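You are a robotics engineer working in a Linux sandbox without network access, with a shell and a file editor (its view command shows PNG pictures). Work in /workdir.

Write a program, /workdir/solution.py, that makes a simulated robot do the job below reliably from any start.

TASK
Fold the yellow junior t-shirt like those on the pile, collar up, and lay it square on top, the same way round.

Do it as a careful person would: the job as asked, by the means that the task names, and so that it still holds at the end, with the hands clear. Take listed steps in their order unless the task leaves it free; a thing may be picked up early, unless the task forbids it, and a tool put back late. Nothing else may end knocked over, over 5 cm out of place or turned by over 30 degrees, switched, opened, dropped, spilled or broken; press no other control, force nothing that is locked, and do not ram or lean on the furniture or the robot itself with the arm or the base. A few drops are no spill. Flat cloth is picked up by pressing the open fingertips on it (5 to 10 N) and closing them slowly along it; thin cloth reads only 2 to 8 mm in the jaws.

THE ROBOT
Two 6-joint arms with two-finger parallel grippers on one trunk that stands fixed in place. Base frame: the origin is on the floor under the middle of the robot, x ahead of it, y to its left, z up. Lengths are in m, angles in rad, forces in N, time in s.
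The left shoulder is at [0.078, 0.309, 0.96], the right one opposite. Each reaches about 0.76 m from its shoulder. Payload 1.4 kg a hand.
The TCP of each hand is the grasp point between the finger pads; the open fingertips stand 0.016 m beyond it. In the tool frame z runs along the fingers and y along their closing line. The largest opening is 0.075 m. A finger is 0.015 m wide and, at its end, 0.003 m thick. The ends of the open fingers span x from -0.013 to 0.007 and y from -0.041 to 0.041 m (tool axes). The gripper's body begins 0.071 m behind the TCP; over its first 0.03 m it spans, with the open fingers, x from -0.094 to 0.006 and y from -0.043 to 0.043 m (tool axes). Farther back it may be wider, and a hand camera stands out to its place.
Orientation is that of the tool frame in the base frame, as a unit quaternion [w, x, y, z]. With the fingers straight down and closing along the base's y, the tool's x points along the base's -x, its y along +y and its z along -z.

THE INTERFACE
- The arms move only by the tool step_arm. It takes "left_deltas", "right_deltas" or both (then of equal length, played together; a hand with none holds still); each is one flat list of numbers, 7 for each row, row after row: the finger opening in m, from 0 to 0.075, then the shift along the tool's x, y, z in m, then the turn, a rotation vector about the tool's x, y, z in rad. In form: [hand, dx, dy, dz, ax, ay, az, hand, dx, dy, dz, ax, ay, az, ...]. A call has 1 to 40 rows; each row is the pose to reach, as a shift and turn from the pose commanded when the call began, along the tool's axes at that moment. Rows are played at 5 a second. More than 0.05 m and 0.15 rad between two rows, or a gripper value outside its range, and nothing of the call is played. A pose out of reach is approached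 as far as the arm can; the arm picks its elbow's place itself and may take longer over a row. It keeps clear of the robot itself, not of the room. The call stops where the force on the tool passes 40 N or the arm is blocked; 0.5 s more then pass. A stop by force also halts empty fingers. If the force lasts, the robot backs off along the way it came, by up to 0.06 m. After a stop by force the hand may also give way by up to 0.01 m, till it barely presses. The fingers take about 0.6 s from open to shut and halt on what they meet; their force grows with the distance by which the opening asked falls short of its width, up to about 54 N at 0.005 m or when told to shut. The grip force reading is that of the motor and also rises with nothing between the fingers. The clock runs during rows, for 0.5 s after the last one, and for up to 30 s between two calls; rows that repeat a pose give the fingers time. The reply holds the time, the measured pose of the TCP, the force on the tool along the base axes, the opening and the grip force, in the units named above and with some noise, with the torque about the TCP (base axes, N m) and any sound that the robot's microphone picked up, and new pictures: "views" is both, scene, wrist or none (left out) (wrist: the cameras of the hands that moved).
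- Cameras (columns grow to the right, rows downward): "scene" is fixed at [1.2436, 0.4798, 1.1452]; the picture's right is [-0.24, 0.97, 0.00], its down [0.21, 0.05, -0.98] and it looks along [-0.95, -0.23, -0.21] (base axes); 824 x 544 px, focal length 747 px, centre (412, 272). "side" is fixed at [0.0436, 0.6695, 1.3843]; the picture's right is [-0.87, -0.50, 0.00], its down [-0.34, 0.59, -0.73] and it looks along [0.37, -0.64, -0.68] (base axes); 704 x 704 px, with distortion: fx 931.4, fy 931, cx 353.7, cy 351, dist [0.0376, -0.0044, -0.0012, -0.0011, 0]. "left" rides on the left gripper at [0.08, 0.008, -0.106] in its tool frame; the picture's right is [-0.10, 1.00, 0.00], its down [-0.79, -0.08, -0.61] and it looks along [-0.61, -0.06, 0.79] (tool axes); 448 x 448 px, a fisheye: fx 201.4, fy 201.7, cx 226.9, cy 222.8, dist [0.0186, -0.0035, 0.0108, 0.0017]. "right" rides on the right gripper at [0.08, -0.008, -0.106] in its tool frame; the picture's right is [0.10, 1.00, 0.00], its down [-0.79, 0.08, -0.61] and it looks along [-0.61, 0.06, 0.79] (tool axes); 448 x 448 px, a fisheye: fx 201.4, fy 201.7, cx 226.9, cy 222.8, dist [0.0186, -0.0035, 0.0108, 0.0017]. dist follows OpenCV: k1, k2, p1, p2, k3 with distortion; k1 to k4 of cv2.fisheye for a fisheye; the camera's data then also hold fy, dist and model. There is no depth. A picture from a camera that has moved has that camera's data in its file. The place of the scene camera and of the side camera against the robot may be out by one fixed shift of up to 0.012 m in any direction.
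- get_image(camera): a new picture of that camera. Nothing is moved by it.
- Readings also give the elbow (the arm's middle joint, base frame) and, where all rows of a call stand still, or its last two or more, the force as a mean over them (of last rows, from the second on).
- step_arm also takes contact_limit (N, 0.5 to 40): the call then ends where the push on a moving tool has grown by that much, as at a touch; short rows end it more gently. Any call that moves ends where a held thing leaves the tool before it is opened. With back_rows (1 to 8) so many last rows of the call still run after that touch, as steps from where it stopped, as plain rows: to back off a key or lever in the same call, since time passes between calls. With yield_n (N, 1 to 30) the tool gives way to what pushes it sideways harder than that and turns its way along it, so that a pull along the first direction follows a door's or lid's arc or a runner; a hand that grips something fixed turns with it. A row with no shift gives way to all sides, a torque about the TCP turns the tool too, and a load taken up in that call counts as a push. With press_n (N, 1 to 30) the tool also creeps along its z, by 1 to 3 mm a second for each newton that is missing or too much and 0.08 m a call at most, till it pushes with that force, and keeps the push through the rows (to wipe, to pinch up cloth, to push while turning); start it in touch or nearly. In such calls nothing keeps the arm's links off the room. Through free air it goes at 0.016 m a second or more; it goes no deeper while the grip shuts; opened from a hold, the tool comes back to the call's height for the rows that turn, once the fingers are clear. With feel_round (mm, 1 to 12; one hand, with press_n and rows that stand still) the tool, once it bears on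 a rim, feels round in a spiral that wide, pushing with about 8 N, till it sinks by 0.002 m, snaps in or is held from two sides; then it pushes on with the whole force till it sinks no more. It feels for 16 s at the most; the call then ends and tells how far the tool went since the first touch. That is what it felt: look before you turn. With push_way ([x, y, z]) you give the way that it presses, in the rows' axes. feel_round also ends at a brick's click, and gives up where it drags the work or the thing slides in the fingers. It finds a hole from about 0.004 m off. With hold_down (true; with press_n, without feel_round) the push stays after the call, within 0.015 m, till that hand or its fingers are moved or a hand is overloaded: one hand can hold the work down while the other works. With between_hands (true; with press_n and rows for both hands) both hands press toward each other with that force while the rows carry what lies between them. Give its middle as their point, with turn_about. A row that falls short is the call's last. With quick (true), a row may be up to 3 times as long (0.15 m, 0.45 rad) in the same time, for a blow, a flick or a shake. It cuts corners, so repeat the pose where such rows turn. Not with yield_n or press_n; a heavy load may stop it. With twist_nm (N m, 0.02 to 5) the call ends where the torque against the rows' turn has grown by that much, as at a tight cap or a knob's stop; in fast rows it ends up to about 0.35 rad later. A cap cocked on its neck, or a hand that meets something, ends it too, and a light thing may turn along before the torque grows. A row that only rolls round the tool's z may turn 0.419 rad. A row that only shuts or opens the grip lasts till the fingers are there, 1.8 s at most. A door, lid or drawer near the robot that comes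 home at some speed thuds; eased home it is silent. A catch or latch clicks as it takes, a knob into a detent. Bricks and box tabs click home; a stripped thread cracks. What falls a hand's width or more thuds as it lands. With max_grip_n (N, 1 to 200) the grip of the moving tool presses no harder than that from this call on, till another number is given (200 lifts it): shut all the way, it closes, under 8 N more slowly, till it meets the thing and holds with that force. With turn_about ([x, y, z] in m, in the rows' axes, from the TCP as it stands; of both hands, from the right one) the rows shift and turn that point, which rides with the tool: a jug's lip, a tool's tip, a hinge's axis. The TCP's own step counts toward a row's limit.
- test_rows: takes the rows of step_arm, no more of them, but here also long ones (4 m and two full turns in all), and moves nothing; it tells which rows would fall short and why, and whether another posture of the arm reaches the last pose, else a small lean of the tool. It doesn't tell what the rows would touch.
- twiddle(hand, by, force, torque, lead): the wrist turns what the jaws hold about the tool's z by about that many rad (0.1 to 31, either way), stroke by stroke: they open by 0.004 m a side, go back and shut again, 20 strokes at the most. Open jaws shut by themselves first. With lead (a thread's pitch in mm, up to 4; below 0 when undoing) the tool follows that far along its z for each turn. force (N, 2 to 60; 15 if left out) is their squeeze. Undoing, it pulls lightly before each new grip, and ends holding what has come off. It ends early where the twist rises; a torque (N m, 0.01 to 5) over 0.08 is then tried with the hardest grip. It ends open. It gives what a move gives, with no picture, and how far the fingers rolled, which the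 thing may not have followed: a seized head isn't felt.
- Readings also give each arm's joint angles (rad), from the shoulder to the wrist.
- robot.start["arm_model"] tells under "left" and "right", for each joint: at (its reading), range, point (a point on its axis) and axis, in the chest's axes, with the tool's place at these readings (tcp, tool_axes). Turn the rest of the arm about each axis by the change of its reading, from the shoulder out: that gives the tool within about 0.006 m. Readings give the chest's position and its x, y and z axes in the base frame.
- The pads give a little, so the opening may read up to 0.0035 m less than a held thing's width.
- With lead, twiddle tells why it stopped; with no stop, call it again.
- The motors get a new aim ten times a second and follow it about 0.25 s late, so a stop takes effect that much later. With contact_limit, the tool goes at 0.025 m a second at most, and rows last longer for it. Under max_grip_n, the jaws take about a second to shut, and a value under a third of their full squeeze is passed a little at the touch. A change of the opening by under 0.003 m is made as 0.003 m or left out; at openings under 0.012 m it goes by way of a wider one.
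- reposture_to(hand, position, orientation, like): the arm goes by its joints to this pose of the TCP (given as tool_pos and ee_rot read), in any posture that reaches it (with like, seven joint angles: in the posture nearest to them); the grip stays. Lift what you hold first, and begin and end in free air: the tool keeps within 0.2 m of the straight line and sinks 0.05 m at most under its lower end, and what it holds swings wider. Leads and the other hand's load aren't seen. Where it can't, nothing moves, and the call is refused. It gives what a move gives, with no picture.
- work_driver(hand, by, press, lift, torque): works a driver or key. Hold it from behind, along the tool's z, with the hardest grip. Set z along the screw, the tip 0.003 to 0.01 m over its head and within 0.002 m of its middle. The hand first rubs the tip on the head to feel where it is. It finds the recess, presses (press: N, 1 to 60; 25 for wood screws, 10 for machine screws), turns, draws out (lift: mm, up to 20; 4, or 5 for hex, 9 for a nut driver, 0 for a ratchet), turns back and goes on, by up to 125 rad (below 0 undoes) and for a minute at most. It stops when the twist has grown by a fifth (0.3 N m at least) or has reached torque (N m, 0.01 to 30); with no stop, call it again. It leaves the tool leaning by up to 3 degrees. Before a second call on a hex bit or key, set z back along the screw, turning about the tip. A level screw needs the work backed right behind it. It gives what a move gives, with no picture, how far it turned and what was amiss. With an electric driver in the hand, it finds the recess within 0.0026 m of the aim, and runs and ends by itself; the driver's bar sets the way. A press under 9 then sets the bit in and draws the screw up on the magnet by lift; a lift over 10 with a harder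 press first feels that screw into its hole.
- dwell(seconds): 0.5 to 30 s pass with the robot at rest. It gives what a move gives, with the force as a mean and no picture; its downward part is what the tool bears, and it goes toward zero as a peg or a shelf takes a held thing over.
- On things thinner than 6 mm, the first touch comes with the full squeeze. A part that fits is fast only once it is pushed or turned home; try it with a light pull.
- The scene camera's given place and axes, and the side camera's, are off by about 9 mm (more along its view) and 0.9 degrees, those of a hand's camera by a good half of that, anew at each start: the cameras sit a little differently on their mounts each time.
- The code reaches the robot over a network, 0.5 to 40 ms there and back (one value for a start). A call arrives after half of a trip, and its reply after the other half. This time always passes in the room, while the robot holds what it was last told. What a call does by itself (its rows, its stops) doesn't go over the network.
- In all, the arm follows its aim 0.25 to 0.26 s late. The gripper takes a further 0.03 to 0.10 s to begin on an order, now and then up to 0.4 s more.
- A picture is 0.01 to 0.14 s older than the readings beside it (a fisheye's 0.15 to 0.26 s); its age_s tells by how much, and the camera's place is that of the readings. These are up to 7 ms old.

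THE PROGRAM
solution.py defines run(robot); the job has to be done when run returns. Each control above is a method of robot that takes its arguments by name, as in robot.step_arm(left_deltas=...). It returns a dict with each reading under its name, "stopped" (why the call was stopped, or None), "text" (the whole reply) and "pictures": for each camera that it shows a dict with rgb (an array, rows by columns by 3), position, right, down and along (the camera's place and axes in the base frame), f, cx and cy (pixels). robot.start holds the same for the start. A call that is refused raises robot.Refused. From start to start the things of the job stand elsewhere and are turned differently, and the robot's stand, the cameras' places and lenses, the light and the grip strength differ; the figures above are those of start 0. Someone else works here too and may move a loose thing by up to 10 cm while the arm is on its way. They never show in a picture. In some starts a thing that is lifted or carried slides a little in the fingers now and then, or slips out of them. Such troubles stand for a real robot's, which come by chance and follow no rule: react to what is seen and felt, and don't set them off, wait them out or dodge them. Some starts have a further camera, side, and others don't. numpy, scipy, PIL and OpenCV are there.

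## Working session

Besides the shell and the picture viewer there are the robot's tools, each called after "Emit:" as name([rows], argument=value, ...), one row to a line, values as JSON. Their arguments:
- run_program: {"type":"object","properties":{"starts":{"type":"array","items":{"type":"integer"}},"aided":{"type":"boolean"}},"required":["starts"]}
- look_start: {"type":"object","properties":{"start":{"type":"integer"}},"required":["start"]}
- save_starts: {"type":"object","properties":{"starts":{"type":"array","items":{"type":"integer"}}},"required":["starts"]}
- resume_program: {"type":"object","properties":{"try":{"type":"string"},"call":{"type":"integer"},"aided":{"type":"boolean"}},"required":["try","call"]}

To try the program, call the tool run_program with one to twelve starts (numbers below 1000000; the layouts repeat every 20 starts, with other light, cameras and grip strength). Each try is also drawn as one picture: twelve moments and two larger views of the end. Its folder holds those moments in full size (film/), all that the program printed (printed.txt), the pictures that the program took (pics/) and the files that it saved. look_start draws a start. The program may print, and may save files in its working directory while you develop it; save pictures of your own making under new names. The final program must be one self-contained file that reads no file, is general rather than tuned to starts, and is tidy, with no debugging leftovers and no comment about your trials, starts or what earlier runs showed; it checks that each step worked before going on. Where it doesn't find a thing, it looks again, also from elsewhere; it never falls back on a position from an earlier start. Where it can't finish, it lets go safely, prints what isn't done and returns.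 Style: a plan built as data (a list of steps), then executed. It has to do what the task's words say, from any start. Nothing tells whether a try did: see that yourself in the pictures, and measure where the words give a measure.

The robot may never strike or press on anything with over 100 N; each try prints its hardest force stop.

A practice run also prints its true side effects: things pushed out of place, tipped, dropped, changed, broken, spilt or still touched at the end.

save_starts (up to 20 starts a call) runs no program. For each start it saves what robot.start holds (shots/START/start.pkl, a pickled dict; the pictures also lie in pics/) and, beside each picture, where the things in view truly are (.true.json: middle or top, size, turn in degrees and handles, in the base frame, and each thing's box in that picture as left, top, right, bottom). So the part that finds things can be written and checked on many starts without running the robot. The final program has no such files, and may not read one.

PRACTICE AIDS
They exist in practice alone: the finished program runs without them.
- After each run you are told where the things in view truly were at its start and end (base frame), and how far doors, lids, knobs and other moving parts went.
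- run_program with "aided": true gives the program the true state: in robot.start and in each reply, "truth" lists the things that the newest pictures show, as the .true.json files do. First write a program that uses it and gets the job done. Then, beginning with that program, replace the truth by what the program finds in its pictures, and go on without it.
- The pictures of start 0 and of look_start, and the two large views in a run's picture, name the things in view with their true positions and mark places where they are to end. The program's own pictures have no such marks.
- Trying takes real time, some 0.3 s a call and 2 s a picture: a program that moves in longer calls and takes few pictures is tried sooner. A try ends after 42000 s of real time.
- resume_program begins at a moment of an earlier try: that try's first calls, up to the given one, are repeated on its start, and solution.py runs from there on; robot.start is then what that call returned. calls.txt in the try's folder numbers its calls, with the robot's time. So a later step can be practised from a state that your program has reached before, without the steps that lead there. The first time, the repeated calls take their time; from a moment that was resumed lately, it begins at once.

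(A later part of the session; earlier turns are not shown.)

```bash
cd /workdir; cat dev/arm.py; cat dev/fx.py; cat solution.py
```

```text
import time, numpy as np
from scipy.spatial.transform import Rotation as Rot, Slerp
DOWN=np.diag([-1.,1,-1])
BASE={'left':np.array([0.06,0.3,0.96]),'right':np.array([0.06,-0.3,0.96])}
HANDS=('left','right')
TIP=np.array([-0.003,0,0.016])
L1,L2,BEND,L3,TCP=0.264,0.2522,0.24,0.0739,np.array([0.0437,0,0.1665])+TIP
TABLE=0.738
def quat_R(q): return Rot.from_quat([q[1],q[2],q[3],q[0]]).as_matrix()
def rz(a): c,s=np.cos(a),np.sin(a); return np.array([[c,-s,0],[s,c,0],[0,0,1.]])
def ry(a): c,s=np.cos(a),np.sin(a); return np.array([[c,0,s],[0,1.,0],[-s,0,c]])
def rx(a): c,s=np.cos(a),np.sin(a); return np.array([[1.,0,0],[0,c,-s],[0,s,c]])
rad=np.radians
def ori(yaw=0,tilt=0,toward=None):
    """fingers down with the camera behind (seen along yaw), then the tips swung by tilt toward the heading 'toward'"""
    toward=yaw if toward is None else toward
    return rz(toward)@ry(-tilt)@rz(yaw-toward)@DOWN
def ik(hand,p,R):
    """joints (heading, shoulder, elbow, pitch, yaw, roll) and margin; vectorised"""
    p=np.asarray(p,float); R=np.asarray(R)
    W=p-R@TCP-BASE[hand]
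    hd=np.arctan2(W[...,1],W[...,0]); c,s=np.cos(hd),np.sin(hd)
    z=R[...,2]
    zr=z[...,0]*c+z[...,1]*s; zl=-z[...,0]*s+z[...,1]*c
    pitch=np.arctan2(zr,z[...,2])%(2*np.pi); yaw=np.arcsin(np.clip(zl,-1,1))
    ax=np.stack([np.cos(pitch)*c,np.cos(pitch)*s,-np.sin(pitch)],-1)
    roll=np.arctan2(-(R[...,1]*ax).sum(-1),(R[...,0]*ax).sum(-1))
    r=np.hypot(W[...,0],W[...,1])-0.02-L3*np.sin(pitch); h=W[...,2]-L3*np.cos(pitch)
    d=np.hypot(r,h)
    e=np.arccos(np.clip((d*d-L1*L1-L2*L2)/(2*L1*L2),-1,1))
    q2=np.arctan2(r,h)-np.arctan2(L2*np.sin(e),L1+L2*np.cos(e)); q4=e+BEND; q5=pitch-q2-q4
    q=np.stack([hd,q2,q4,q5,yaw,roll],-1)
    m=np.minimum.reduce([(L1+L2-d)*8,2.059-q2,q2+1.5,3.054-q4,1.536-abs(q5),1.536-abs(yaw),2.059-abs(roll),2.5-abs(hd)])
    return q,m
def fk(hand,q):
    hd,q2,q4,q5,yaw,roll=q
    R=rz(hd); p=BASE[hand]+R@[0.02,0,0]
    R=R@ry(q2); p=p+R@[0,0,L1]
    p=p+R@ry(q4-BEND)@[0,0,L2]; R=R@ry(q4+q5); p=p+R@[0,0,L3]
    R=R@rx(-yaw)@rz(roll)
    return p+R@TCP,R
def heading(hand,p): return np.arctan2(p[1]-BASE[hand][1],p[0]-BASE[hand][0])
def lean(hand,p,yaw,least=0,margin=0.08):
    """least outward tilt that reaches p"""
    hd=heading(hand,p)
    T=np.arange(least,rad(110),rad(1.5))
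    Rs=np.array([ori(yaw,t,hd) for t in T]); m=ik(hand,np.array(p),Rs)[1]
    k=np.argmax(m>margin) if (m>margin).any() else np.argmax(m)
    return Rs[k]
def grip_ori(hand,p,yaw,side=True,margin=0.12,zs=(-0.025,0.05)):
    """orientation near 'fingers down' with yaw, leaning about the closing line first"""
    C=[(abs(a)+2.5*abs(b),rz(yaw)@ry(-a)@rx(b)@DOWN) for a in rad(np.arange(-50,39,2.)) for b in rad(np.arange(-40,41,4.) if side else [0])]
    Rs=np.array([c[1] for c in C]); cost=np.array([c[0] for c in C])
    m=np.minimum.reduce([ik(hand,np.array([p[0],p[1],p[2]+dz]),Rs)[1] for dz in zs])
    k=np.argmin(cost+20*np.maximum(0,margin-m)); log('   grip_ori',hand,np.round(p,3),'cost %.2f margin %.2f'%(cost[k],m[k]))
    return Rs[k]
def log(*a):
    with open('log.txt','a') as f: print(*a,file=f)
class Rig:
    def __init__(s,robot,verbose=True):
        s.robot=robot; s.verbose=verbose; s.last=robot.start; s.n=0; s.tr=None
        s.cmd={h:s.pose(h) for h in HANDS}
        s.g={h:(robot.start[h+'_opening'] if robot.start[h+'_finger_force']<5 else 0.0) for h in HANDS}
        s.restore()
    def pose(s,h):
        R=quat_R(s.last[h+'_ee_rot']); return np.array(s.last[h+'_tool_pos'])+R@TIP,R
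    def keep(s):
        import pickle
        with open('state.pkl','ab') as f: pickle.dump((s.last['clock'],s.pose('left')[0],s.pose('right')[0],s.cmd,s.g),f)
    def restore(s):
        import pickle,glob
        if s.last.get('clock',0)==0: return
        best=(1e9,)
        for fn in glob.glob('/workdir/runs/*/state.pkl'):
            with open(fn,'rb') as f:
                while 1:
                    try: e=pickle.load(f)
                    except EOFError: break
                    d=abs(e[0]-s.last['clock'])*0.002+np.linalg.norm(e[1]-s.pose('left')[0])+np.linalg.norm(e[2]-s.pose('right')[0])
                    if d<best[0]: best=(d,e,fn)
        if best[0]<0.012: s.cmd,s.g=best[1][3],best[1][4]; log('restored',best[0],best[2])
        else: log('NOT restored',best[0])
    def jump(s,h,p,R):
        q=Rot.from_matrix(R).as_quat(); t=time.time(); c=s.last['clock']
        o=s.robot.reposture_to(hand=h,position=[float(x) for x in np.array(p)-R@TIP],orientation=[float(q[i]) for i in (3,0,1,2)])
        s.last=o; s.cmd[h]=(np.array(p,float),R)
        if o['stopped']: s.cmd={k:s.pose(k) for k in HANDS}
        s.keep()
        log('jump',h,'dt',round(o['clock']-c,1),'real',round(time.time()-t),((s.pose(h)[0]-p)*1000).round(0),o['stopped'])
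        return o
    def pinch(s,spots,g=0.04,depth=0.02,views='wrist',z=TABLE,above=0.05):
        s.path({h:[([*p[:2],z+above],R,g)] for h,(p,R) in spots.items()},tag='hover')
        s.path({h:[([*p[:2],z+0.015],R,g),([*p[:2],z-depth],R,g)] for h,(p,R) in spots.items()},speed=0.1,tag='press',views=views)
        n=4
        s.send({h:[(np.array([*p[:2],z-depth+0.001*k]),R,max(0,g*(1-k/n))) for k in range(1,n+3)] for h,(p,R) in spots.items()},'close',views=views)
    def send(s,rows,tag='',**kw):
        """rows: {hand:[(p,R,g)]}"""
        a={}
        for h,rs in rows.items():
            p0,R0=s.cmd[h]; flat=[]
            for p,R,g in rs: flat+=[g,*(R0.T@(p-R@TIP-p0+R0@TIP)),*Rot.from_matrix(R0.T@R).as_rotvec()]
            a[h+'_deltas']=[float(x) for x in flat]
        t=time.time(); o=s.robot.step_arm(**a,**kw); s.last=o; s.n+=1
        for h,rs in rows.items():
            s.cmd[h]=(np.array(rs[-1][0]),rs[-1][1]); s.g[h]=rs[-1][2]
            if o['stopped'] or (h+' hand out of reach') in o['text'] or 'press_n' in kw: s.cmd[h]=s.pose(h)
        s.keep()
        if s.verbose:
            log(f"[{s.n}] {tag} t={o['clock']} real={time.time()-t:.0f} rows={len(rs)} stop={o['stopped']}")
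            for h,rs in rows.items():
                p,R=s.pose(h)
                log('    ',h,p.round(3),'err',((p-rs[-1][0])*1000).round(0),'rot %.1f'%np.degrees(Rot.from_matrix(R.T@rs[-1][1]).magnitude()),'F',o.get(h+'_mean force',o[h+'_force']),'open',o[h+'_opening'],o[h+'_finger_force'])
            for l in o['text'].split('\n'):
                if not any(k in l for k in ('_tool_pos','_ee_rot','_force','_torque','_opening','_joint angles','_elbow','chest ','clock:','joints allow','_mean force')): log('     !',l)
            s.truth()
        return o
    def truth(s):
        for t in s.last.get('truth') or []:
            if t['name'].startswith('yellow') and s.tr!=t:
                s.tr=t; log('      T own',t['own_corners'],'neck',t['neck'],'open',t['lies_open'],'top',t['top_z']); return t
    def path(s,way,speed=0.22,turn=0.7,hold=0,tag='',**kw):
        """way: {hand:[(p,R,g)...]} waypoints (equal counts); R may be a function of p; None keeps"""
        cur={h:(*s.cmd[h],s.g[h]) for h in way}; rows={h:[] for h in way}
        for i in range(len(next(iter(way.values())))):
            nxt={}; n=1
            for h in way:
                p,R,g=way[h][i]; p0,R0,g0=cur[h]
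                p=p0 if p is None else np.array(p,float); R=R0 if R is None else R; g=g0 if g is None else g
                nxt[h]=(p,R,g)
                n=max(n,np.linalg.norm(p-p0)/(speed/5),Rot.from_matrix(R0.T@R).magnitude()/(turn/5))
            n=int(np.ceil(n-1e-6))
            for h in way:
                (p0,R0,g0),(p,R,g)=cur[h],nxt[h]; rv=Rot.from_matrix(R0.T@R).as_rotvec()
                for k in range(1,n+1): rows[h].append((p0+(p-p0)*k/n,R0@Rot.from_rotvec(rv*k/n).as_matrix(),g))
            cur=nxt
        for h in way: rows[h]+=[rows[h][-1]]*hold
        N=len(next(iter(rows.values()))); views=kw.pop('views','none')
        for a in range(0,N,40):
            o=s.send({h:r[a:a+40] for h,r in rows.items()},tag,views=views if a+40>=N else 'none',**kw)
        return o
    def go(s,h,p=None,R=None,g=None,**kw): return s.path({h:[(p,R,g)]},**kw)
    def go2(s,l,r,**kw): return s.path({'left':[l],'right':[r]},**kw)
    def shot(s,*cams):
        out=[]
        for c in cams:
            try: o=s.robot.get_image(camera=c); out.append(o['pictures'][c])
            except s.robot.Refused as e: print('refused',e)
        return out
    def things(s):
        T=s.last.get('truth') or []
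        sh=[t for t in T if t['name'].startswith('yellow')]; pl=sorted([t for t in T if t['name'].startswith('folded')],key=lambda t:-t['centre'][2])
        return (sh[0] if sh else None),(pl[0] if pl else None)
def unit(a): return np.array([np.cos(a),np.sin(a),0.])
def edge_pinch(r,spots,g=0.045,inset=0.02,depth=0.02,z=TABLE,views='wrist',jump=True):
    """spots {hand:(edge point, outward angle, yaw)}; the inner finger stays 'inset' inside the edge"""
    S={}
    for h,(p,out,yaw) in spots.items():
        n=unit(out); p=np.array([p[0],p[1],z]); inner=p-n*inset; c=inner+n*g/2
        S[h]=(c,inner,grip_ori(h,c,yaw))
    for h,(c,i,R) in S.items():
        if jump: r.jump(h,c+[0,0,0.09],R)
    r.path({h:[(c+[0,0,0.025],R,g)] for h,(c,i,R) in S.items()},tag='hover',hold=1)
    off={h:(r.pose(h)[0]-r.cmd[h][0])*[1,1,0] for h in S}
    r.path({h:[(c-off[h]+[0,0,-depth],R,g)] for h,(c,i,R) in S.items()},speed=0.1,tag='press',views=views)
    n=5
    r.send({h:[(c-off[h]+(i-c)*min(1,k/n)+[0,0,-depth+0.001*k],R,max(0,g*(1-k/n))) for k in range(1,n+3)] for h,(c,i,R) in S.items()},'close',views=views)
def hang_ori(h,p,yaw,least=0): return lean(h,np.array(p,float),yaw,least,0.15)
PROBES=np.array([[0.083,0,-0.122],[0,0,0],[-0.04,0.065,-0.1],[-0.04,-0.065,-0.1],[-0.09,0,-0.1]])
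def room(hand,p,R):
    m=ik(hand,p,R)[1]
    pts=p[...,None,:]+np.einsum('...ij,kj->...ki',R,PROBES)
    c=np.maximum(pts[...,0]-0.185,np.maximum(abs(pts[...,1])-0.53,pts[...,2]-1.3)).min(-1)
    return np.minimum(m,c*8)
TILTS=rad(np.arange(-45,111,1.))
def feasible(hand,P,R,margin=0.1):
    """lean each orientation about the arm's tangent as little as needed"""
    d=P-BASE[hand]; hd=np.arctan2(d[:,1],d[:,0]); ax=np.stack([np.sin(hd),-np.cos(hd),0*hd],-1)
    L=Rot.from_rotvec((ax[:,None]*TILTS[None,:,None]).reshape(-1,3)).as_matrix().reshape(len(P),len(TILTS),3,3)@R[:,None]
    PP=np.broadcast_to(P[:,None],L.shape[:2]+(3,))
    roll=ik(hand,PP,L)[0][...,5]; ex=np.clip(roll,-1.93,1.93)-roll
    L=L@Rot.from_rotvec(np.outer(ex.ravel(),[0,0,1])).as_matrix().reshape(L.shape)
    m=room(hand,PP,L); k=np.argmin(abs(TILTS)[None]+30*np.maximum(0,margin-m),1); i=np.arange(len(P))
    return L[i,k],m[i,k]
def track(r,way,speed=0.2,turn=0.65,hold=0,tag='',**kw):
    cur={h:(*r.cmd[h],r.g[h]) for h in way}; S={h:[cur[h]] for h in way}
    for i in range(len(next(iter(way.values())))):
        nxt={}; n=1
        for h in way:
            p,R,g=way[h][i]; p0,R0,g0=cur[h]
            nxt[h]=(p0 if p is None else np.array(p,float),R0 if R is None else R,g0 if g is None else g)
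            n=max(n,np.linalg.norm(nxt[h][0]-p0)/0.01,Rot.from_matrix(R0.T@nxt[h][1]).magnitude()/0.05)
        n=int(np.ceil(n))
        for h in way:
            (p0,R0,g0),(p,R,g)=cur[h],nxt[h]; rv=Rot.from_matrix(R0.T@R).as_rotvec()
            for k in range(1,n+1): S[h].append((p0+(p-p0)*k/n,R0@Rot.from_rotvec(rv*k/n).as_matrix(),g))
        cur=nxt
    cost=0; T={}
    for h in way:
        P=np.array([s[0] for s in S[h]]); R,m=feasible(h,P,np.array([s[1] for s in S[h]])); R[0]=r.cmd[h][1]
        if m[1:].min()<0.03: log('   LOW MARGIN',h,m.min(),P[m.argmin()])
        Q=Rot.from_matrix(R); T[h]=(P,Q,[s[2] for s in S[h]])
        cost=np.maximum(cost,np.maximum(np.linalg.norm(np.diff(P-R@TIP,axis=0),axis=1)/(speed/5),(Q[:-1].inv()*Q[1:]).magnitude()/(turn/5)))
    c=np.r_[0,np.cumsum(cost+1e-6)]; n=int(np.ceil(c[-1])); u=np.interp(np.arange(1,n+1)/n*c[-1],c,np.arange(len(c))).clip(0,len(c)-1)
    rows={}
    for h,(P,Q,G) in T.items():
        Rs=Slerp(np.arange(len(P)),Q)(u).as_matrix(); Ps=np.stack([np.interp(u,np.arange(len(P)),P[:,k]) for k in range(3)],-1)
        rows[h]=[(p,R,G[int(np.ceil(x-1e-6))]) for p,R,x in zip(Ps,Rs,u)]; rows[h]+=[rows[h][-1]]*hold
    views=kw.pop('views','none'); N=n+hold
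    for a in range(0,N,40):
        o=r.send({h:x[a:a+40] for h,x in rows.items()},tag,views=views if a+40>=N else 'none',**kw)
        if 'out of reach' in o['text']: raise RuntimeError('fell short')
    return o
def two(r,W,**kw): return track(r,{'left':[w[0] for w in W],'right':[w[1] for w in W]},**kw)
def grip_ori(hand,p,yaw,side=True,margin=0.12,zs=(-0.025,0.05)):
    C=[(abs(a)+2.5*abs(b),rz(yaw)@ry(-a)@rx(b)@DOWN) for a in rad(np.arange(-50,39,2.)) for b in rad(np.arange(-40,41,4.) if side else [0])]
    Rs=np.array([c[1] for c in C]); cost=np.array([c[0] for c in C])
    m=np.minimum.reduce([room(hand,np.tile([p[0],p[1],p[2]+dz],(len(Rs),1)),Rs) for dz in zs])
    k=np.argmin(cost+20*np.maximum(0,margin-m)); log('   grip_ori',hand,np.round(p,3),'cost %.2f margin %.2f'%(cost[k],m[k]))
    return Rs[k]
def pinch2(r,spots,g=0.04,depth=0.018,z=TABLE,views='wrist',jump=True,n=4,above=0.07):
    """spots {hand:(centre, R)}; symmetric"""
    S={h:(np.array([p[0],p[1],z]),R) for h,(p,R) in spots.items()}
    for h,(c,R) in S.items():
        if jump: r.jump(h,c+[0,0,above],R)
    r.path({h:[(c+[0,0,0.025],R,g)] for h,(c,R) in S.items()},tag='hover',hold=1)
    off={h:(r.pose(h)[0]-r.cmd[h][0])*[1,1,1] for h in S}
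    r.path({h:[(c-off[h]+[0,0,-depth],R,g)] for h,(c,R) in S.items()},speed=0.1,tag='press',views=views)
    r.send({h:[(c-off[h]+[0,0,-depth+0.001*k],R,max(0,g*(1-k/n))) for k in range(1,n+3)] for h,(c,R) in S.items()},'close',views=views)
    return {h:r.last[h+'_opening'] for h in S}
def release(r,hands,g=0.03,up=0.05,back=None):
    r.send({h:[(r.cmd[h][0]+[0,0,0.001*k],r.cmd[h][1],g) for k in range(1,4)] for h in hands},'open')
    track(r,{h:[(r.cmd[h][0]+[0,0,up]+(back[h] if back else 0),None,g)] for h in hands},tag='up')
def pinch3(r,spots,g=0.035,depth=0.015,z=TABLE,views='none',jump=True,above=0.07,slide=None):
    S={h:(np.array([p[0],p[1],z]),R) for h,(p,R) in spots.items()}
    for h,(c,R) in S.items():
        if jump: r.jump(h,c+[0,0,above],R)
    r.path({h:[(c+[0,0,0.025],R,g)] for h,(c,R) in S.items()},tag='hover',hold=1)
    off={h:(r.pose(h)[0]-r.cmd[h][0])*[1,1,1] for h in S}
    r.path({h:[(c-off[h]+[0,0,-depth],R,g)] for h,(c,R) in S.items()},speed=0.06,tag='press',views=views)
    r.send({h:[(r.cmd[h][0]+[0,0,0.001*k]+(np.array(slide[h])*min(1,k/4) if slide else 0),R,0) for k in range(1,7)] for h,(c,R) in S.items()},'close',views=views,max_grip_n=40)
    return min(r.last[h+'_opening'] for h in S)
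def V(*a): return np.array(a,float)
def gori(h,p,yaw): return grip_ori(h,V(p[0],p[1],TABLE),yaw)
def jumpto(r,h,p,R): 
    R,m=feasible(h,np.array([p],float),R[None]); return r.jump(h,np.array(p,float),R[0])
def press(r,spots,g=0.06,depth=0.008,z=TABLE,above=0.07,jump=True):
    S={h:(np.array([p[0],p[1],z]),R) for h,(p,R) in spots.items()}
    for h,(c,R) in S.items():
        if jump: r.jump(h,c+[0,0,above],R)
    r.path({h:[(c+[0,0,0.03],R,g)] for h,(c,R) in S.items()},tag='hover',hold=1)
    off={h:(r.pose(h)[0]-r.cmd[h][0])*[0,0,1] for h in S}
    r.path({h:[(c-off[h]+[0,0,-depth],R,g)] for h,(c,R) in S.items()},speed=0.06,tag='press')
# link, x, y, z, radius
BALLS=np.array([(0,0,0,.12,.04),(0,0,0,.2,.046),(0,0,0,.273,.062),(1,-.035,0,.06,.062),(1,-.032,0,.121,.04),(1,0,0,.186,.036),(2,0,0,.013,.048),(2,0,0,.083,.036),(2,-.069,0,.076,.034),
  (3,-.047,0,-.14,.034),(3,-.05,.03,-.095,.028),(3,-.05,-.03,-.095,.028),(3,-.085,0,-.095,.02),(3,.085,0,-.13,.018),(3,-.02,0,-.05,.022),(3,0,0,-.01,.01)])
def balls(h,p,R):
    q=ik(h,p,R)[0]; e=lambda a,k:Rot.from_rotvec(np.outer(a,np.eye(3)[k])).as_matrix()
    H=e(q[:,0],2); A=H@e(q[:,1],1); B=A@e(q[:,2]-BEND,1); C=A@e(q[:,2]+q[:,3],1)
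    sh=BASE[h]+0.02*H[:,:,0]; el=sh+L1*A[:,:,2]; wp=el+L2*B[:,:,2]
    F=[(sh,A),(el,B),(wp,C),(p,R)]
    return np.stack([F[int(b[0])][0]+F[int(b[0])][1]@b[1:4] for b in BALLS],1)
def apart(l,r):
    a,b=[balls(h,np.atleast_2d(p),np.asarray(R).reshape(-1,3,3)) for h,(p,R) in zip(HANDS,(l,r))]
    return (np.linalg.norm(a[:,:,None]-b[:,None],axis=-1)-BALLS[:,4,None]-BALLS[None,:,4]).min((1,2))
STIFF=np.array([46,70,65,20,10,4.])
def pressing(h,p,R,F):
    """command under which the tip stays at p and exerts F"""
    q=ik(h,p,R)[0]; J=np.array([(fk(h,q+1e-5*e)[0]-fk(h,q)[0])/1e-5 for e in np.eye(6)])
    return fk(h,q+J@F/STIFF)
def pinch4(r,spots,g=0.035,force=7,z=TABLE,views='none',bias=None,first=0.004):
    """hands hover over their spots already"""
    S={h:(np.array([p[0],p[1],z]),R) for h,(p,R) in spots.items()}
    r.path({h:[(c+[0,0,0.03],R,g)] for h,(c,R) in S.items()},tag='hover',hold=1,speed=.15)
    off={h:r.pose(h)[0]-r.cmd[h][0] for h in S}; todo=list(S); d=first
    while todo and d>-0.03:
        r.path({h:[(S[h][0]-off[h]+[0,0,d],S[h][1],g)] for h in todo},speed=0.06,tag='down')
        todo=[h for h in todo if (r.pose(h)[0]-r.cmd[h][0]-off[h])[2]<0.003]; d-=0.008
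    rows={}
    for h in S:
        p,R=r.pose(h); p=np.r_[S[h][0][:2],p[2]]; p,R=pressing(h,p,S[h][1],V(0,0,-force)); p=p-off[h]*[1,1,.5]
        b=bias[h] if bias else 0
        p0,R0=r.cmd[h]
        rows[h]=[((p+p0)/2,R0@Rot.from_rotvec(Rot.from_matrix(R0.T@R).as_rotvec()/2).as_matrix(),g),(p,R,g)]+[(p+b+[0,0,0.0003*k],R,0) for k in range(1,7)]
    r.send(rows,'close',views=views,max_grip_n=40)
    return min(r.last[h+'_opening'] for h in S)
LEANS=rad(np.arange(-45,106,3.))
def leaned(hand,P,R):
    d=P-BASE[hand]; hd=np.arctan2(d[:,1],d[:,0]); ax=np.stack([np.sin(hd),-np.cos(hd),0*hd],-1)
    L=Rot.from_rotvec((ax[:,None]*LEANS[None,:,None]).reshape(-1,3)).as_matrix().reshape(len(P),len(LEANS),3,3)@R[:,None]
    PP=np.broadcast_to(P[:,None],L.shape[:2]+(3,))
    roll=ik(hand,PP,L)[0][...,5]; ex=np.clip(roll,-1.93,1.93)-roll
    L=L@Rot.from_rotvec(np.outer(ex.ravel(),[0,0,1])).as_matrix().reshape(L.shape)
    return L,room(hand,PP,L)
def duet(r,W,speed=0.2,turn=0.65,hold=0,tag='',gap=0.025,dry=False,**kw):
    """both hands through waypoints [(left,right)], each (p,R,g); leans as needed for reach and for the gap"""
    cur=[(*r.cmd[h],r.g[h]) for h in HANDS]; S=[[c] for c in cur]
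    for w in W:
        nxt=[(c[0] if p is None else np.array(p,float),c[1] if R is None else R,c[2] if g is None else g) for c,(p,R,g) in zip(cur,w)]
        n=int(np.ceil(max(max(np.linalg.norm(b[0]-a[0])/0.025,Rot.from_matrix(a[1].T@b[1]).magnitude()/0.15,1) for a,b in zip(cur,nxt))))
        for s,a,b in zip(S,cur,nxt):
            rv=Rot.from_matrix(a[1].T@b[1]).as_rotvec()
            s+=[(a[0]+(b[0]-a[0])*k/n,a[1]@Rot.from_rotvec(rv*k/n).as_matrix(),b[2]) for k in range(1,n+1)]
        cur=nxt
    P=[np.array([x[0] for x in s]) for s in S]; LM=[leaned(h,p,np.array([x[1] for x in s])) for h,p,s in zip(HANDS,P,S)]
    R=[[r.cmd[h][1]] for h in HANDS]; worst=[1,1]
    for i in range(1,len(P[0])):
        c=[abs(LEANS)+30*np.maximum(0,0.1-m[i]) for L,m in LM]; k=[np.argsort(x)[:22] for x in c]
        a,b=[balls(h,np.tile(p[i],(22,1)),L[i][j]) for h,p,(L,m),j in zip(HANDS,P,LM,k)]
        G=(np.linalg.norm(a[:,None,:,None]-b[None,:,None],axis=-1)-BALLS[:,4,None]-BALLS[None,:,4]).min((2,3))
        u,v=np.unravel_index(np.argmin((c[0][k[0]]**2)[:,None]+(c[1][k[1]]**2)[None]+150*np.maximum(0,gap-G)),G.shape)
        R[0].append(LM[0][0][i,k[0][u]]); R[1].append(LM[1][0][i,k[1][v]])
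        worst=[min(worst[0],G[u,v]),min(worst[1],LM[0][1][i,k[0][u]],LM[1][1][i,k[1][v]])]
        if dry: print(P[0][i].round(2),P[1][i].round(2),np.degrees(LEANS[[k[0][u],k[1][v]]]).round(),'gap %.3f'%G[u,v],'m %.2f %.2f'%(LM[0][1][i,k[0][u]],LM[1][1][i,k[1][v]]))
    if worst[0]<0.015 or worst[1]<0.04: log('   TIGHT',worst)
    if dry:
        for h,p,q in zip(HANDS,P,R): r.cmd[h]=(p[-1],q[-1])
        return
    Q=[Rot.from_matrix(np.array(x)) for x in R]
    cost=np.max([np.maximum(np.linalg.norm(np.diff(p-q.apply(TIP),axis=0),axis=1)/(speed/5),(q[:-1].inv()*q[1:]).magnitude()/(turn/5)) for p,q in zip(P,Q)],0)
    c=np.r_[0,np.cumsum(cost+1e-6)]; n=int(np.ceil(c[-1])); u=np.interp(np.arange(1,n+1)/n*c[-1],c,np.arange(len(c))).clip(0,len(c)-1); rows={}
    for h,p,q,s in zip(HANDS,P,Q,S):
        Rs=Slerp(np.arange(len(p)),q)(u).as_matrix(); Ps=np.stack([np.interp(u,np.arange(len(p)),p[:,k]) for k in range(3)],-1)
        rows[h]=[(a,b,s[int(np.ceil(x-1e-6))][2]) for a,b,x in zip(Ps,Rs,u)]; rows[h]+=[rows[h][-1]]*hold
    views=kw.pop('views','none'); N=n+hold
    for a in range(0,N,40):
        o=r.send({h:x[a:a+40] for h,x in rows.items()},tag,views=views if a+40>=N else 'none',**kw)
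        if 'out of reach' in o['text']: raise RuntimeError('fell short')
    return o
class Dry:
    def __init__(s,w): s.cmd={h:x[:2] for h,x in zip(HANDS,w)}; s.g={h:0 for h in HANDS}
def span(c,ahead,d,z,tilt=0,g=0):
    """both hands d apart across the direction 'ahead', cameras outward"""
    return [(V(c[0],c[1],z)+s*d/2*unit(ahead+np.pi/2),ori(ahead-s*np.pi/2,tilt),g) for s in (1,-1)]
from arm import *
def look(r): two(r,[((V(.44,.17,.95),ori(0),0.04),(V(.44,-.12,.95),ori(0),0.04))],views='both')
def side(r,s,y0h,y0c,e=0.1,gh=0.03):
    """s=+1 left flap"""
    far,near=('left','right') if s>0 else ('right','left')
    T=r.things()[0]; C=np.array(T['own_corners']); hem=max(C[:2],key=lambda p:s*p[1]); sl=max(C[2:],key=lambda p:s*p[1])
    B=V(sl[0]+.002,sl[1]-s*.018,0); RB=ori(rad(s*80),rad(30)); RC=ori(rad(s*80),rad(45))
    track(r,{far:[(V(.36,s*.46,.93),ori(0),gh)]})
    track(r,{near:[(V(.36,s*.03,.88),RB,.035),(V(B[0],B[1],.80),RB,.035)]})
    if pinch4(r,{near:(B,RB)},views='wrist')<0.001: raise RuntimeError('miss')
    a=abs(B[1]-y0c); x=B[0]
    track(r,{near:[(V(x,B[1]-s*.005,.77),RB,0),(V(x,B[1]-s*.025,.79),RC,0),(V(x,y0c+s*.145,.80),RC,0)]},speed=.1,views='both')
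    C=np.array(r.things()[0]['own_corners']); hem=max(C[:2],key=lambda p:s*p[1])
    A=V(hem[0]-.014,hem[1]-s*(gh/2-.005),0); RA=gori(far,A,rad(-s*14))
    track(r,{far:[(V(.58,s*.33,.88),RA,gh),(V(A[0],A[1],.80),RA,gh)]})
    if pinch4(r,{far:(A,RA)},g=gh,views='wrist',bias={far:V(0,-s*gh/2,0)})<0.001: raise RuntimeError('miss')
    ah=abs(A[1]-y0h)-gh/2
    def arc(x,y0,a,t,end,extra=0):
        t=rad(t); rr=a-e
        return V(x,y0+s*(e+rr*np.cos(t)-extra*t/np.pi),TABLE+.008+(end-.008)*t/np.pi+.95*rr*np.sin(t))
    TT=(40,65,90,130,160,180)
    W={far:[(arc(A[0]+.004,y0h,ah,t,.018,.015),RA,0) for t in TT],near:[(arc(x,y0c,a,max(t,62),.025,-.005),RC,0) for t in TT]}
    track(r,W,speed=0.1,views='both')
    release(r,HANDS)
    track(r,{near:[(V(.38,-s*.1,.88),RB,0.04)]})
    look(r)
    log(r.things()[0])
def pair(x,y,z,d,yaw,t,g=0,skew=0):
    return [(V(x-s*skew,y+s*d/2,z),ori(rad(-s*yaw),rad(t)),g) for s in (1,-1)]
def grab(r,x,y,d,yaw,t,g,skew=0,**kw):
    two(r,[pair(x,y,.82,d+.02,yaw,t,g,skew)])
    P=pair(x,y,TABLE,d,yaw,t,g,skew)
    o=pinch4(r,{'left':P[0][:2],'right':P[1][:2]},g=g,views='both',**kw)
    if o<0.001: raise RuntimeError('miss')
import sys,os; sys.path.insert(0,'/workdir/dev')
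from fx import *
def run(robot):
    r=Rig(robot); n=int(os.path.basename(os.getcwd())[:3])
    th=rad(45); u=unit(th); v=unit(th+np.pi/2)
    N=V(.548,.108,0); M=N-.118*u
    A=th-np.pi/2
    F=lambda l,h,d=.165,t=22,g=0:span(M+l*v,A,d,TABLE+h,rad(t),g)
    if n==50:
        duet(r,[F(.08,.05,.17),F(0.03,.12,.17),F(-.02,.135,.17)],speed=.12,views='both')
        duet(r,[F(-.01,.08,.17),F(.04,.04,.17),F(.075,.02,.17)],speed=.1,views='both')
    else:
        duet(r,[F(.08,.05,.17),F(0,.2,.17),F(.02,.30,.175)],speed=.15,hold=3,views='both')
        duet(r,[F(-.0,.24,.175),F(-.09,.19,.175),F(-.14,.14,.175)],speed=.12,views='both')
        duet(r,[F(-.1,.12,.175),F(.02,.06,.175),F(.07,.025,.175)],speed=.12,views='both')
    release(r,HANDS,g=.05)
    look(r); log(r.things()[0])
```

```bash
cd /workdir
cat dev/geo.py dev/last.py dev/top.py dev/lay.py; python3 dev/lay.py; ls runs/051_start16 runs/051_start16/pics | head -60
```

```text
import numpy as np, cv2, json, pickle, glob
from PIL import Image
def project(cam, P):
    P=np.asarray(P,float)
    d=P-np.asarray(cam['position'])
    x=d@np.asarray(cam['right']); y=d@np.asarray(cam['down']); z=d@np.asarray(cam['along'])
    f=cam['f']; fy=cam.get('fy',f)
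    if cam.get('model')=='fisheye':
        r=np.hypot(x,y)+1e-12; th=np.arctan2(r,z); k=cam['dist']; t2=th*th
        td=th*(1+t2*(k[0]+t2*(k[1]+t2*(k[2]+t2*k[3]))))
        u=cam['cx']+f*td*x/r; v=cam['cy']+fy*td*y/r
        ok=th<1.13
    else:
        zz=np.maximum(z,1e-3); a=x/zz; b=y/zz
        ok=(z>0.01)&(a*a+b*b<1.2)
        if 'dist' in cam:
            k1,k2,p1,p2,k3=cam['dist']; r2=a*a+b*b; s=1+r2*(k1+r2*(k2+r2*k3))
            a,b=a*s+2*p1*a*b+p2*(r2+2*a*a), b*s+p1*(r2+2*b*b)+2*p2*a*b
        u=cam['cx']+f*a; v=cam['cy']+fy*b
    return np.stack([u,v],-1),ok
def load(path):
    cam=json.load(open(path[:-4]+'.json')); cam['rgb']=np.array(Image.open(path).convert('RGB')); return cam
def ortho(cam,z=0.74,xr=(0,1.0),yr=(-0.7,0.7),res=0.002):
    xs=np.arange(xr[1],xr[0],-res); ys=np.arange(yr[1],yr[0],-res)
    X,Y=np.meshgrid(xs,ys,indexing='ij')
    uv,ok=project(cam,np.stack([X,Y,np.full_like(X,z)],-1))
    uv[~ok]=-10
    return cv2.remap(cam['rgb'],uv[...,0].astype('f4'),uv[...,1].astype('f4'),cv2.INTER_LINEAR)
def grid(im,xr,yr,res,step=0.1,col=(255,0,255)):
    im=im.copy()
    for x in np.arange(np.ceil(xr[0]/step)*step,xr[1]+1e-6,step):
        for y in np.arange(np.ceil(yr[0]/step)*step,yr[1]+1e-6,step):
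            cv2.drawMarker(im,(int(round((yr[1]-y)/res)),int(round((xr[1]-x)/res))),col,cv2.MARKER_CROSS,5,1)
        cv2.putText(im,'%.1f'%x,(2,int((xr[1]-x)/res)+4),0,0.35,(255,255,255),1)
    for y in np.arange(np.ceil(yr[0]/step)*step,yr[1]+1e-6,step):
        cv2.putText(im,'%.1f'%y,(int((yr[1]-y)/res)-10,10),0,0.35,(255,255,255),1)
    return im
def sheet(ims,cols,path,size=None):
    if size: ims=[cv2.resize(i,(size,int(round(size*i.shape[0]/i.shape[1]))),interpolation=cv2.INTER_AREA if i.shape[1]>size else cv2.INTER_CUBIC) for i in ims]
    h=max(i.shape[0] for i in ims); w=max(i.shape[1] for i in ims)
    W=np.zeros((h*((len(ims)+cols-1)//cols),w*cols,3),np.uint8)
    for k,i in enumerate(ims):
        if i.ndim==2: i=np.dstack([i]*3)
        W[k//cols*h:k//cols*h+i.shape[0],k%cols*w:k%cols*w+i.shape[1]]=i
    Image.fromarray(W).save(path)
#!/usr/bin/env python3
"""last.py RUN N cols size [regex]: the last N pictures"""
import sys,glob,re; sys.path.insert(0,'/workdir/dev')
from geo import *
a=sys.argv[1]
run=sorted(glob.glob('/workdir/runs/*'))[-1] if a=='-' else (glob.glob(f'/workdir/runs/{int(a):03d}_*')[0] if a.isdigit() else '/workdir/runs/'+a)
rx=sys.argv[5] if len(sys.argv)>5 else 'left|right|scene'
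fs=[f for f in sorted(glob.glob(run+'/pics/*.png')) if re.search(rx,f.split('/')[-1])][-int(sys.argv[2]):]
ims=[]
for f in fs:
    im=np.array(Image.open(f).convert('RGB'))
    if im.shape[0]==448: im=im[:296]
    elif im.shape[0]==im.shape[1]: im=np.pad(im,((0,0),(0,int(im.shape[0]*.51)),(0,0)))
    im=im.copy(); cv2.putText(im,f.split('/')[-1][:-4],(5,18),0,0.6,(255,0,255),2); ims.append(im)
sheet(ims,int(sys.argv[3]),'/workdir/v/s.png',int(sys.argv[4])); print(run,len(fs))
#!/usr/bin/env python3
"""top.py RUN regex x0 x1 y0 y1 res cols [z] -> v/s.png"""
import sys,glob,re; sys.path.insert(0,'/workdir/dev')
from geo import *
run=sorted(glob.glob('/workdir/runs/*'))[-1] if sys.argv[1]=='-' else glob.glob(f'/workdir/runs/{int(sys.argv[1]):03d}_*')[0]
fs=[f for f in sorted(glob.glob(run+'/pics/*.png')) if re.search(sys.argv[2],f.split('/')[-1])]
x0,x1,y0,y1,res=map(float,sys.argv[3:8]); ims=[]; z=float(sys.argv[9]) if len(sys.argv)>9 else 0.742
for f in fs:
    im=grid(ortho(load(f),z,(x0,x1),(y0,y1),res),(x0,x1),(y0,y1),res); cv2.putText(im,f.split('/')[-1][:-4],(25,30),0,0.6,(255,0,255),2); ims.append(im)
sheet(ims,int(sys.argv[8]),'/workdir/v/s.png'); print(run,len(fs))
import json,glob,numpy as np
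def layout(s):
    T=[]
    for f in glob.glob(f'/workdir/shots/{s}/pics/*.true.json'): T+=json.load(open(f))['things']
    sh=[t for t in T if t['name'].startswith('yellow')][0]
    pl=sorted([t for t in T if t['name'].startswith('folded')],key=lambda t:-t['centre'][2]); pl=pl[0] if pl else None
    return sh,pl,T
if __name__=='__main__':
  for s in range(20):
    sh,pl,T=layout(s)
    if pl is None: print(s,'heap',sh['centre'],'no pile in view'); continue
    c=np.array(pl['centre'][:2]); a=np.radians(pl['yaw']+90); u=np.array([np.cos(a),np.sin(a)]); v=np.array([-u[1],u[0]])
    K={'nl':c-.11*u+.085*v,'fl':c+.11*u+.085*v,'nr':c-.11*u-.085*v,'fr':c+.11*u-.085*v}
    L=np.array([.06,.3]); R=np.array([.06,-.3])
    sg=[t['centre'][:2] for t in T if 'sign' in t['name']]
    print(s,'heap',sh['centre'][:2],'pile',c,'dir %d'%np.degrees(a),'| L:',' '.join('%s %.2f'%(k,np.linalg.norm(p-L)) for k,p in K.items()),'| R:',' '.join('%s %.2f'%(k,np.linalg.norm(p-R)) for k,p in K.items()),sg[:1])
0 heap [0.365, 0.343] pile [0.538 0.168] dir 55 | L: nl 0.39 fl 0.47 nr 0.56 fr 0.62 | R: nl 0.55 fl 0.77 nr 0.59 fr 0.80 []
1 heap [0.387, -0.19] pile [ 0.47  -0.466] dir 7 | L: nl 0.75 fl 0.84 nr 0.92 fr 0.99 | R: nl 0.31 fl 0.51 nr 0.41 fr 0.58 []
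2 heap [0.389, 0.029] pile [ 0.436 -0.319] dir -24 | L: nl 0.59 fl 0.78 nr 0.70 fr 0.86 | R: nl 0.33 fl 0.51 nr 0.25 fr 0.46 []
3 heap [0.59, -0.16] pile [ 0.514 -0.533] dir -12 | L: nl 0.81 fl 0.97 nr 0.95 fr 1.09 | R: nl 0.39 fl 0.60 nr 0.44 fr 0.64 []
4 heap [0.45, 0.074, 0.77] no pile in view
5 heap [0.426, -0.106] pile [ 0.467 -0.351] dir 12 | L: nl 0.65 fl 0.74 nr 0.82 fr 0.89 | R: nl 0.28 fl 0.50 nr 0.35 fr 0.54 []
6 heap [0.441, 0.092, 0.77] no pile in view
7 heap [0.558, 0.028] pile [ 0.557 -0.33 ] dir -13 | L: nl 0.66 fl 0.85 nr 0.78 fr 0.94 | R: nl 0.42 fl 0.62 nr 0.38 fr 0.60 []
8 heap [0.572, -0.162] pile [ 0.553 -0.465] dir -25 | L: nl 0.77 fl 0.97 nr 0.87 fr 1.05 | R: nl 0.43 fl 0.64 nr 0.41 fr 0.63 []
9 heap [0.399, -0.022] pile [ 0.393 -0.268] dir 13 | L: nl 0.55 fl 0.62 nr 0.72 fr 0.78 | R: nl 0.23 fl 0.44 nr 0.26 fr 0.46 []
10 heap [0.37, -0.038] pile [ 0.43  -0.311] dir -2 | L: nl 0.58 fl 0.72 nr 0.74 fr 0.85 | R: nl 0.27 fl 0.49 nr 0.27 fr 0.49 []
11 heap [0.518, -0.159] pile [ 0.543 -0.444] dir 31 | L: nl 0.81 fl 0.81 nr 0.97 fr 0.98 | R: nl 0.37 fl 0.53 nr 0.51 fr 0.64 []
12 heap [0.428, -0.197] pile [ 0.477 -0.478] dir 4 | L: nl 0.76 fl 0.86 nr 0.93 fr 1.01 | R: nl 0.32 fl 0.53 nr 0.41 fr 0.59 []
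13 heap [0.534, 0.145] pile [ 0.504 -0.154] dir -14 | L: nl 0.50 fl 0.70 nr 0.60 fr 0.77 | R: nl 0.44 fl 0.61 nr 0.33 fr 0.53 []
14 heap [0.286, -0.206] pile [ 0.291 -0.421] dir 13 | L: nl 0.67 fl 0.69 nr 0.84 fr 0.86 | R: nl 0.12 fl 0.32 nr 0.27 fr 0.40 []
15 heap [0.314, -0.119] pile [ 0.392 -0.386] dir 32 | L: nl 0.70 fl 0.67 nr 0.86 fr 0.84 | R: nl 0.21 fl 0.38 nr 0.36 fr 0.48 []
16 heap [0.409, -0.032] pile [ 0.485 -0.338] dir -4 | L: nl 0.63 fl 0.78 nr 0.78 fr 0.90 | R: nl 0.33 fl 0.54 nr 0.33 fr 0.54 []
17 heap [0.344, -0.024] pile [ 0.467 -0.224] dir 14 | L: nl 0.55 fl 0.64 nr 0.71 fr 0.79 | R: nl 0.31 fl 0.53 nr 0.32 fr 0.54 []
18 heap [0.371, 0.094] pile [ 0.639 -0.129] dir 71 | L: nl 0.69 fl 0.61 nr 0.84 fr 0.78 | R: nl 0.47 fl 0.61 nr 0.62 fr 0.74 []
19 heap [0.517, -0.099] pile [ 0.451 -0.468] dir -28 | L: nl 0.72 fl 0.91 nr 0.83 fr 1.00 | R: nl 0.34 fl 0.55 nr 0.32 fr 0.54 []
runs/051_start16:
calls.txt
film
film.png
log.txt
pics
printed.txt
solution.py
state.pkl

runs/051_start16/pics:
065_left.json
065_left.png
065_right.json
065_right.png
067_left.json
067_left.png
067_right.json
067_right.png
067_scene.json
067_scene.png
068_left.json
068_left.png
068_right.json
068_right.png
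068_scene.json
068_scene.png
069_left.json
069_left.png
069_right.json
069_right.png
069_scene.json
069_scene.png
072_left.json
072_left.png
072_right.json
072_right.png
072_scene.json
072_scene.png
```

```bash
cd /workdir; rm -f v/s.png; python3 dev/last.py 051 8 4 440; tail -30 runs/051_start16/log.txt
```

```text
/workdir/runs/051_start16 8
restored 0.00038284271247461033 /workdir/runs/048_start16/state.pkl
[1]  t=127.5 real=48 rows=15 stop=None
     left [0.509 0.097 1.034] err [-3. -4. -4.] rot 1.1 F [4.16, -2.17, 2.68] open 0.0062 43.7
     right [ 0.392 -0.022  1.041] err [3. 2. 3.] rot 0.7 F [-3.61, -3.46, -3.95] open 0.0048 47.7
      T own [[0.515, 0.112, 0.967], [0.518, 0.099, 0.825], [0.491, 0.031, 0.758], [0.457, 0.081, 0.935]] neck [0.542, 0.081, 1.0] open 0.11 top 1.063
[2]  t=130.2 real=35 rows=10 stop=None
     left [ 0.624 -0.008  0.883] err [-2.  4.  5.] rot 0.9 F [-8.8, 1.9, -0.2] open 0.006 42.2
     right [ 0.505 -0.133  0.884] err [3. 3. 6.] rot 1.5 F [2.4, 2.2, 1.9] open 0.0048 47.7
      T own [[0.628, 0.009, 0.82], [0.558, 0.068, 0.754], [0.507, 0.018, 0.748], [0.572, -0.022, 0.784]] neck [0.651, -0.02, 0.851] open 0.2 top 0.908
[3]  t=132.8 real=39 rows=10 stop=None
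     left [0.476 0.128 0.762] err [-0. -8. -1.] rot 1.2 F [7.1, -2.7, -1.5] open 0.0058 41.6
     right [0.358 0.015 0.77 ] err [5. 3. 7.] rot 1.3 F [-2.3, -1.8, 1.9] open 0.0048 48.0
      T own [[0.536, 0.091, 0.752], [0.526, 0.098, 0.743], [0.477, 0.047, 0.746], [0.504, 0.036, 0.751]] neck [0.532, 0.111, 0.766] open 0.23 top 0.793
[4] open t=134.3 real=21 rows=3 stop=None
     left [0.474 0.131 0.762] err [-3. -5. -4.] rot 0.9 F [0.0, -0.5, -0.6] open 0.0496 0.0
     right [0.355 0.013 0.769] err [2. 1. 3.] rot 0.6 F [-0.4, -2.4, 0.4] open 0.05 0.0
      T own [[0.537, 0.089, 0.753], [0.526, 0.096, 0.743], [0.477, 0.047, 0.747], [0.505, 0.035, 0.75]] neck [0.542, 0.116, 0.751] open 0.25 top 0.785
[5] up t=135.3 real=9 rows=2 stop=None
     left [0.472 0.132 0.807] err [-5. -4. -9.] rot 1.4 F [-0.9, -0.9, -1.4] open 0.0496 0.1
     right [0.353 0.01  0.809] err [-0. -2. -7.] rot 1.1 F [-0.3, -0.1, -1.6] open 0.05 0.0
      T own [[0.537, 0.089, 0.752], [0.526, 0.096, 0.743], [0.477, 0.047, 0.747], [0.505, 0.035, 0.75]] neck [0.543, 0.118, 0.752] open 0.25 top 0.785
[6]  t=139.4 real=6 rows=18 stop=None
     left [0.441 0.168 0.945] err [ 1. -2. -5.] rot 0.8 F [3.0, -0.7, 0.1] open 0.0416 0.0
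     right [ 0.439 -0.121  0.942] err [-1. -1. -8.] rot 1.4 F [3.6, 1.7, 0.1] open 0.0398 0.1
{'name': 'yellow junior t-shirt', 'centre': [0.461, 0.035, 0.755], 'corners': [[0.476, 0.149, 0.761], [0.343, 0.016, 0.773], [0.434, -0.088, 0.761], [0.597, 0.046, 0.747]], 'top_z': 0.785, 'own_corners': [[0.537, 0.089, 0.752], [0.526, 0.096, 0.743], [0.477, 0.047, 0.747], [0.505, 0.035, 0.75]], 'lies_open': 0.25, 'neck': [0.543, 0.118, 0.752]}
```

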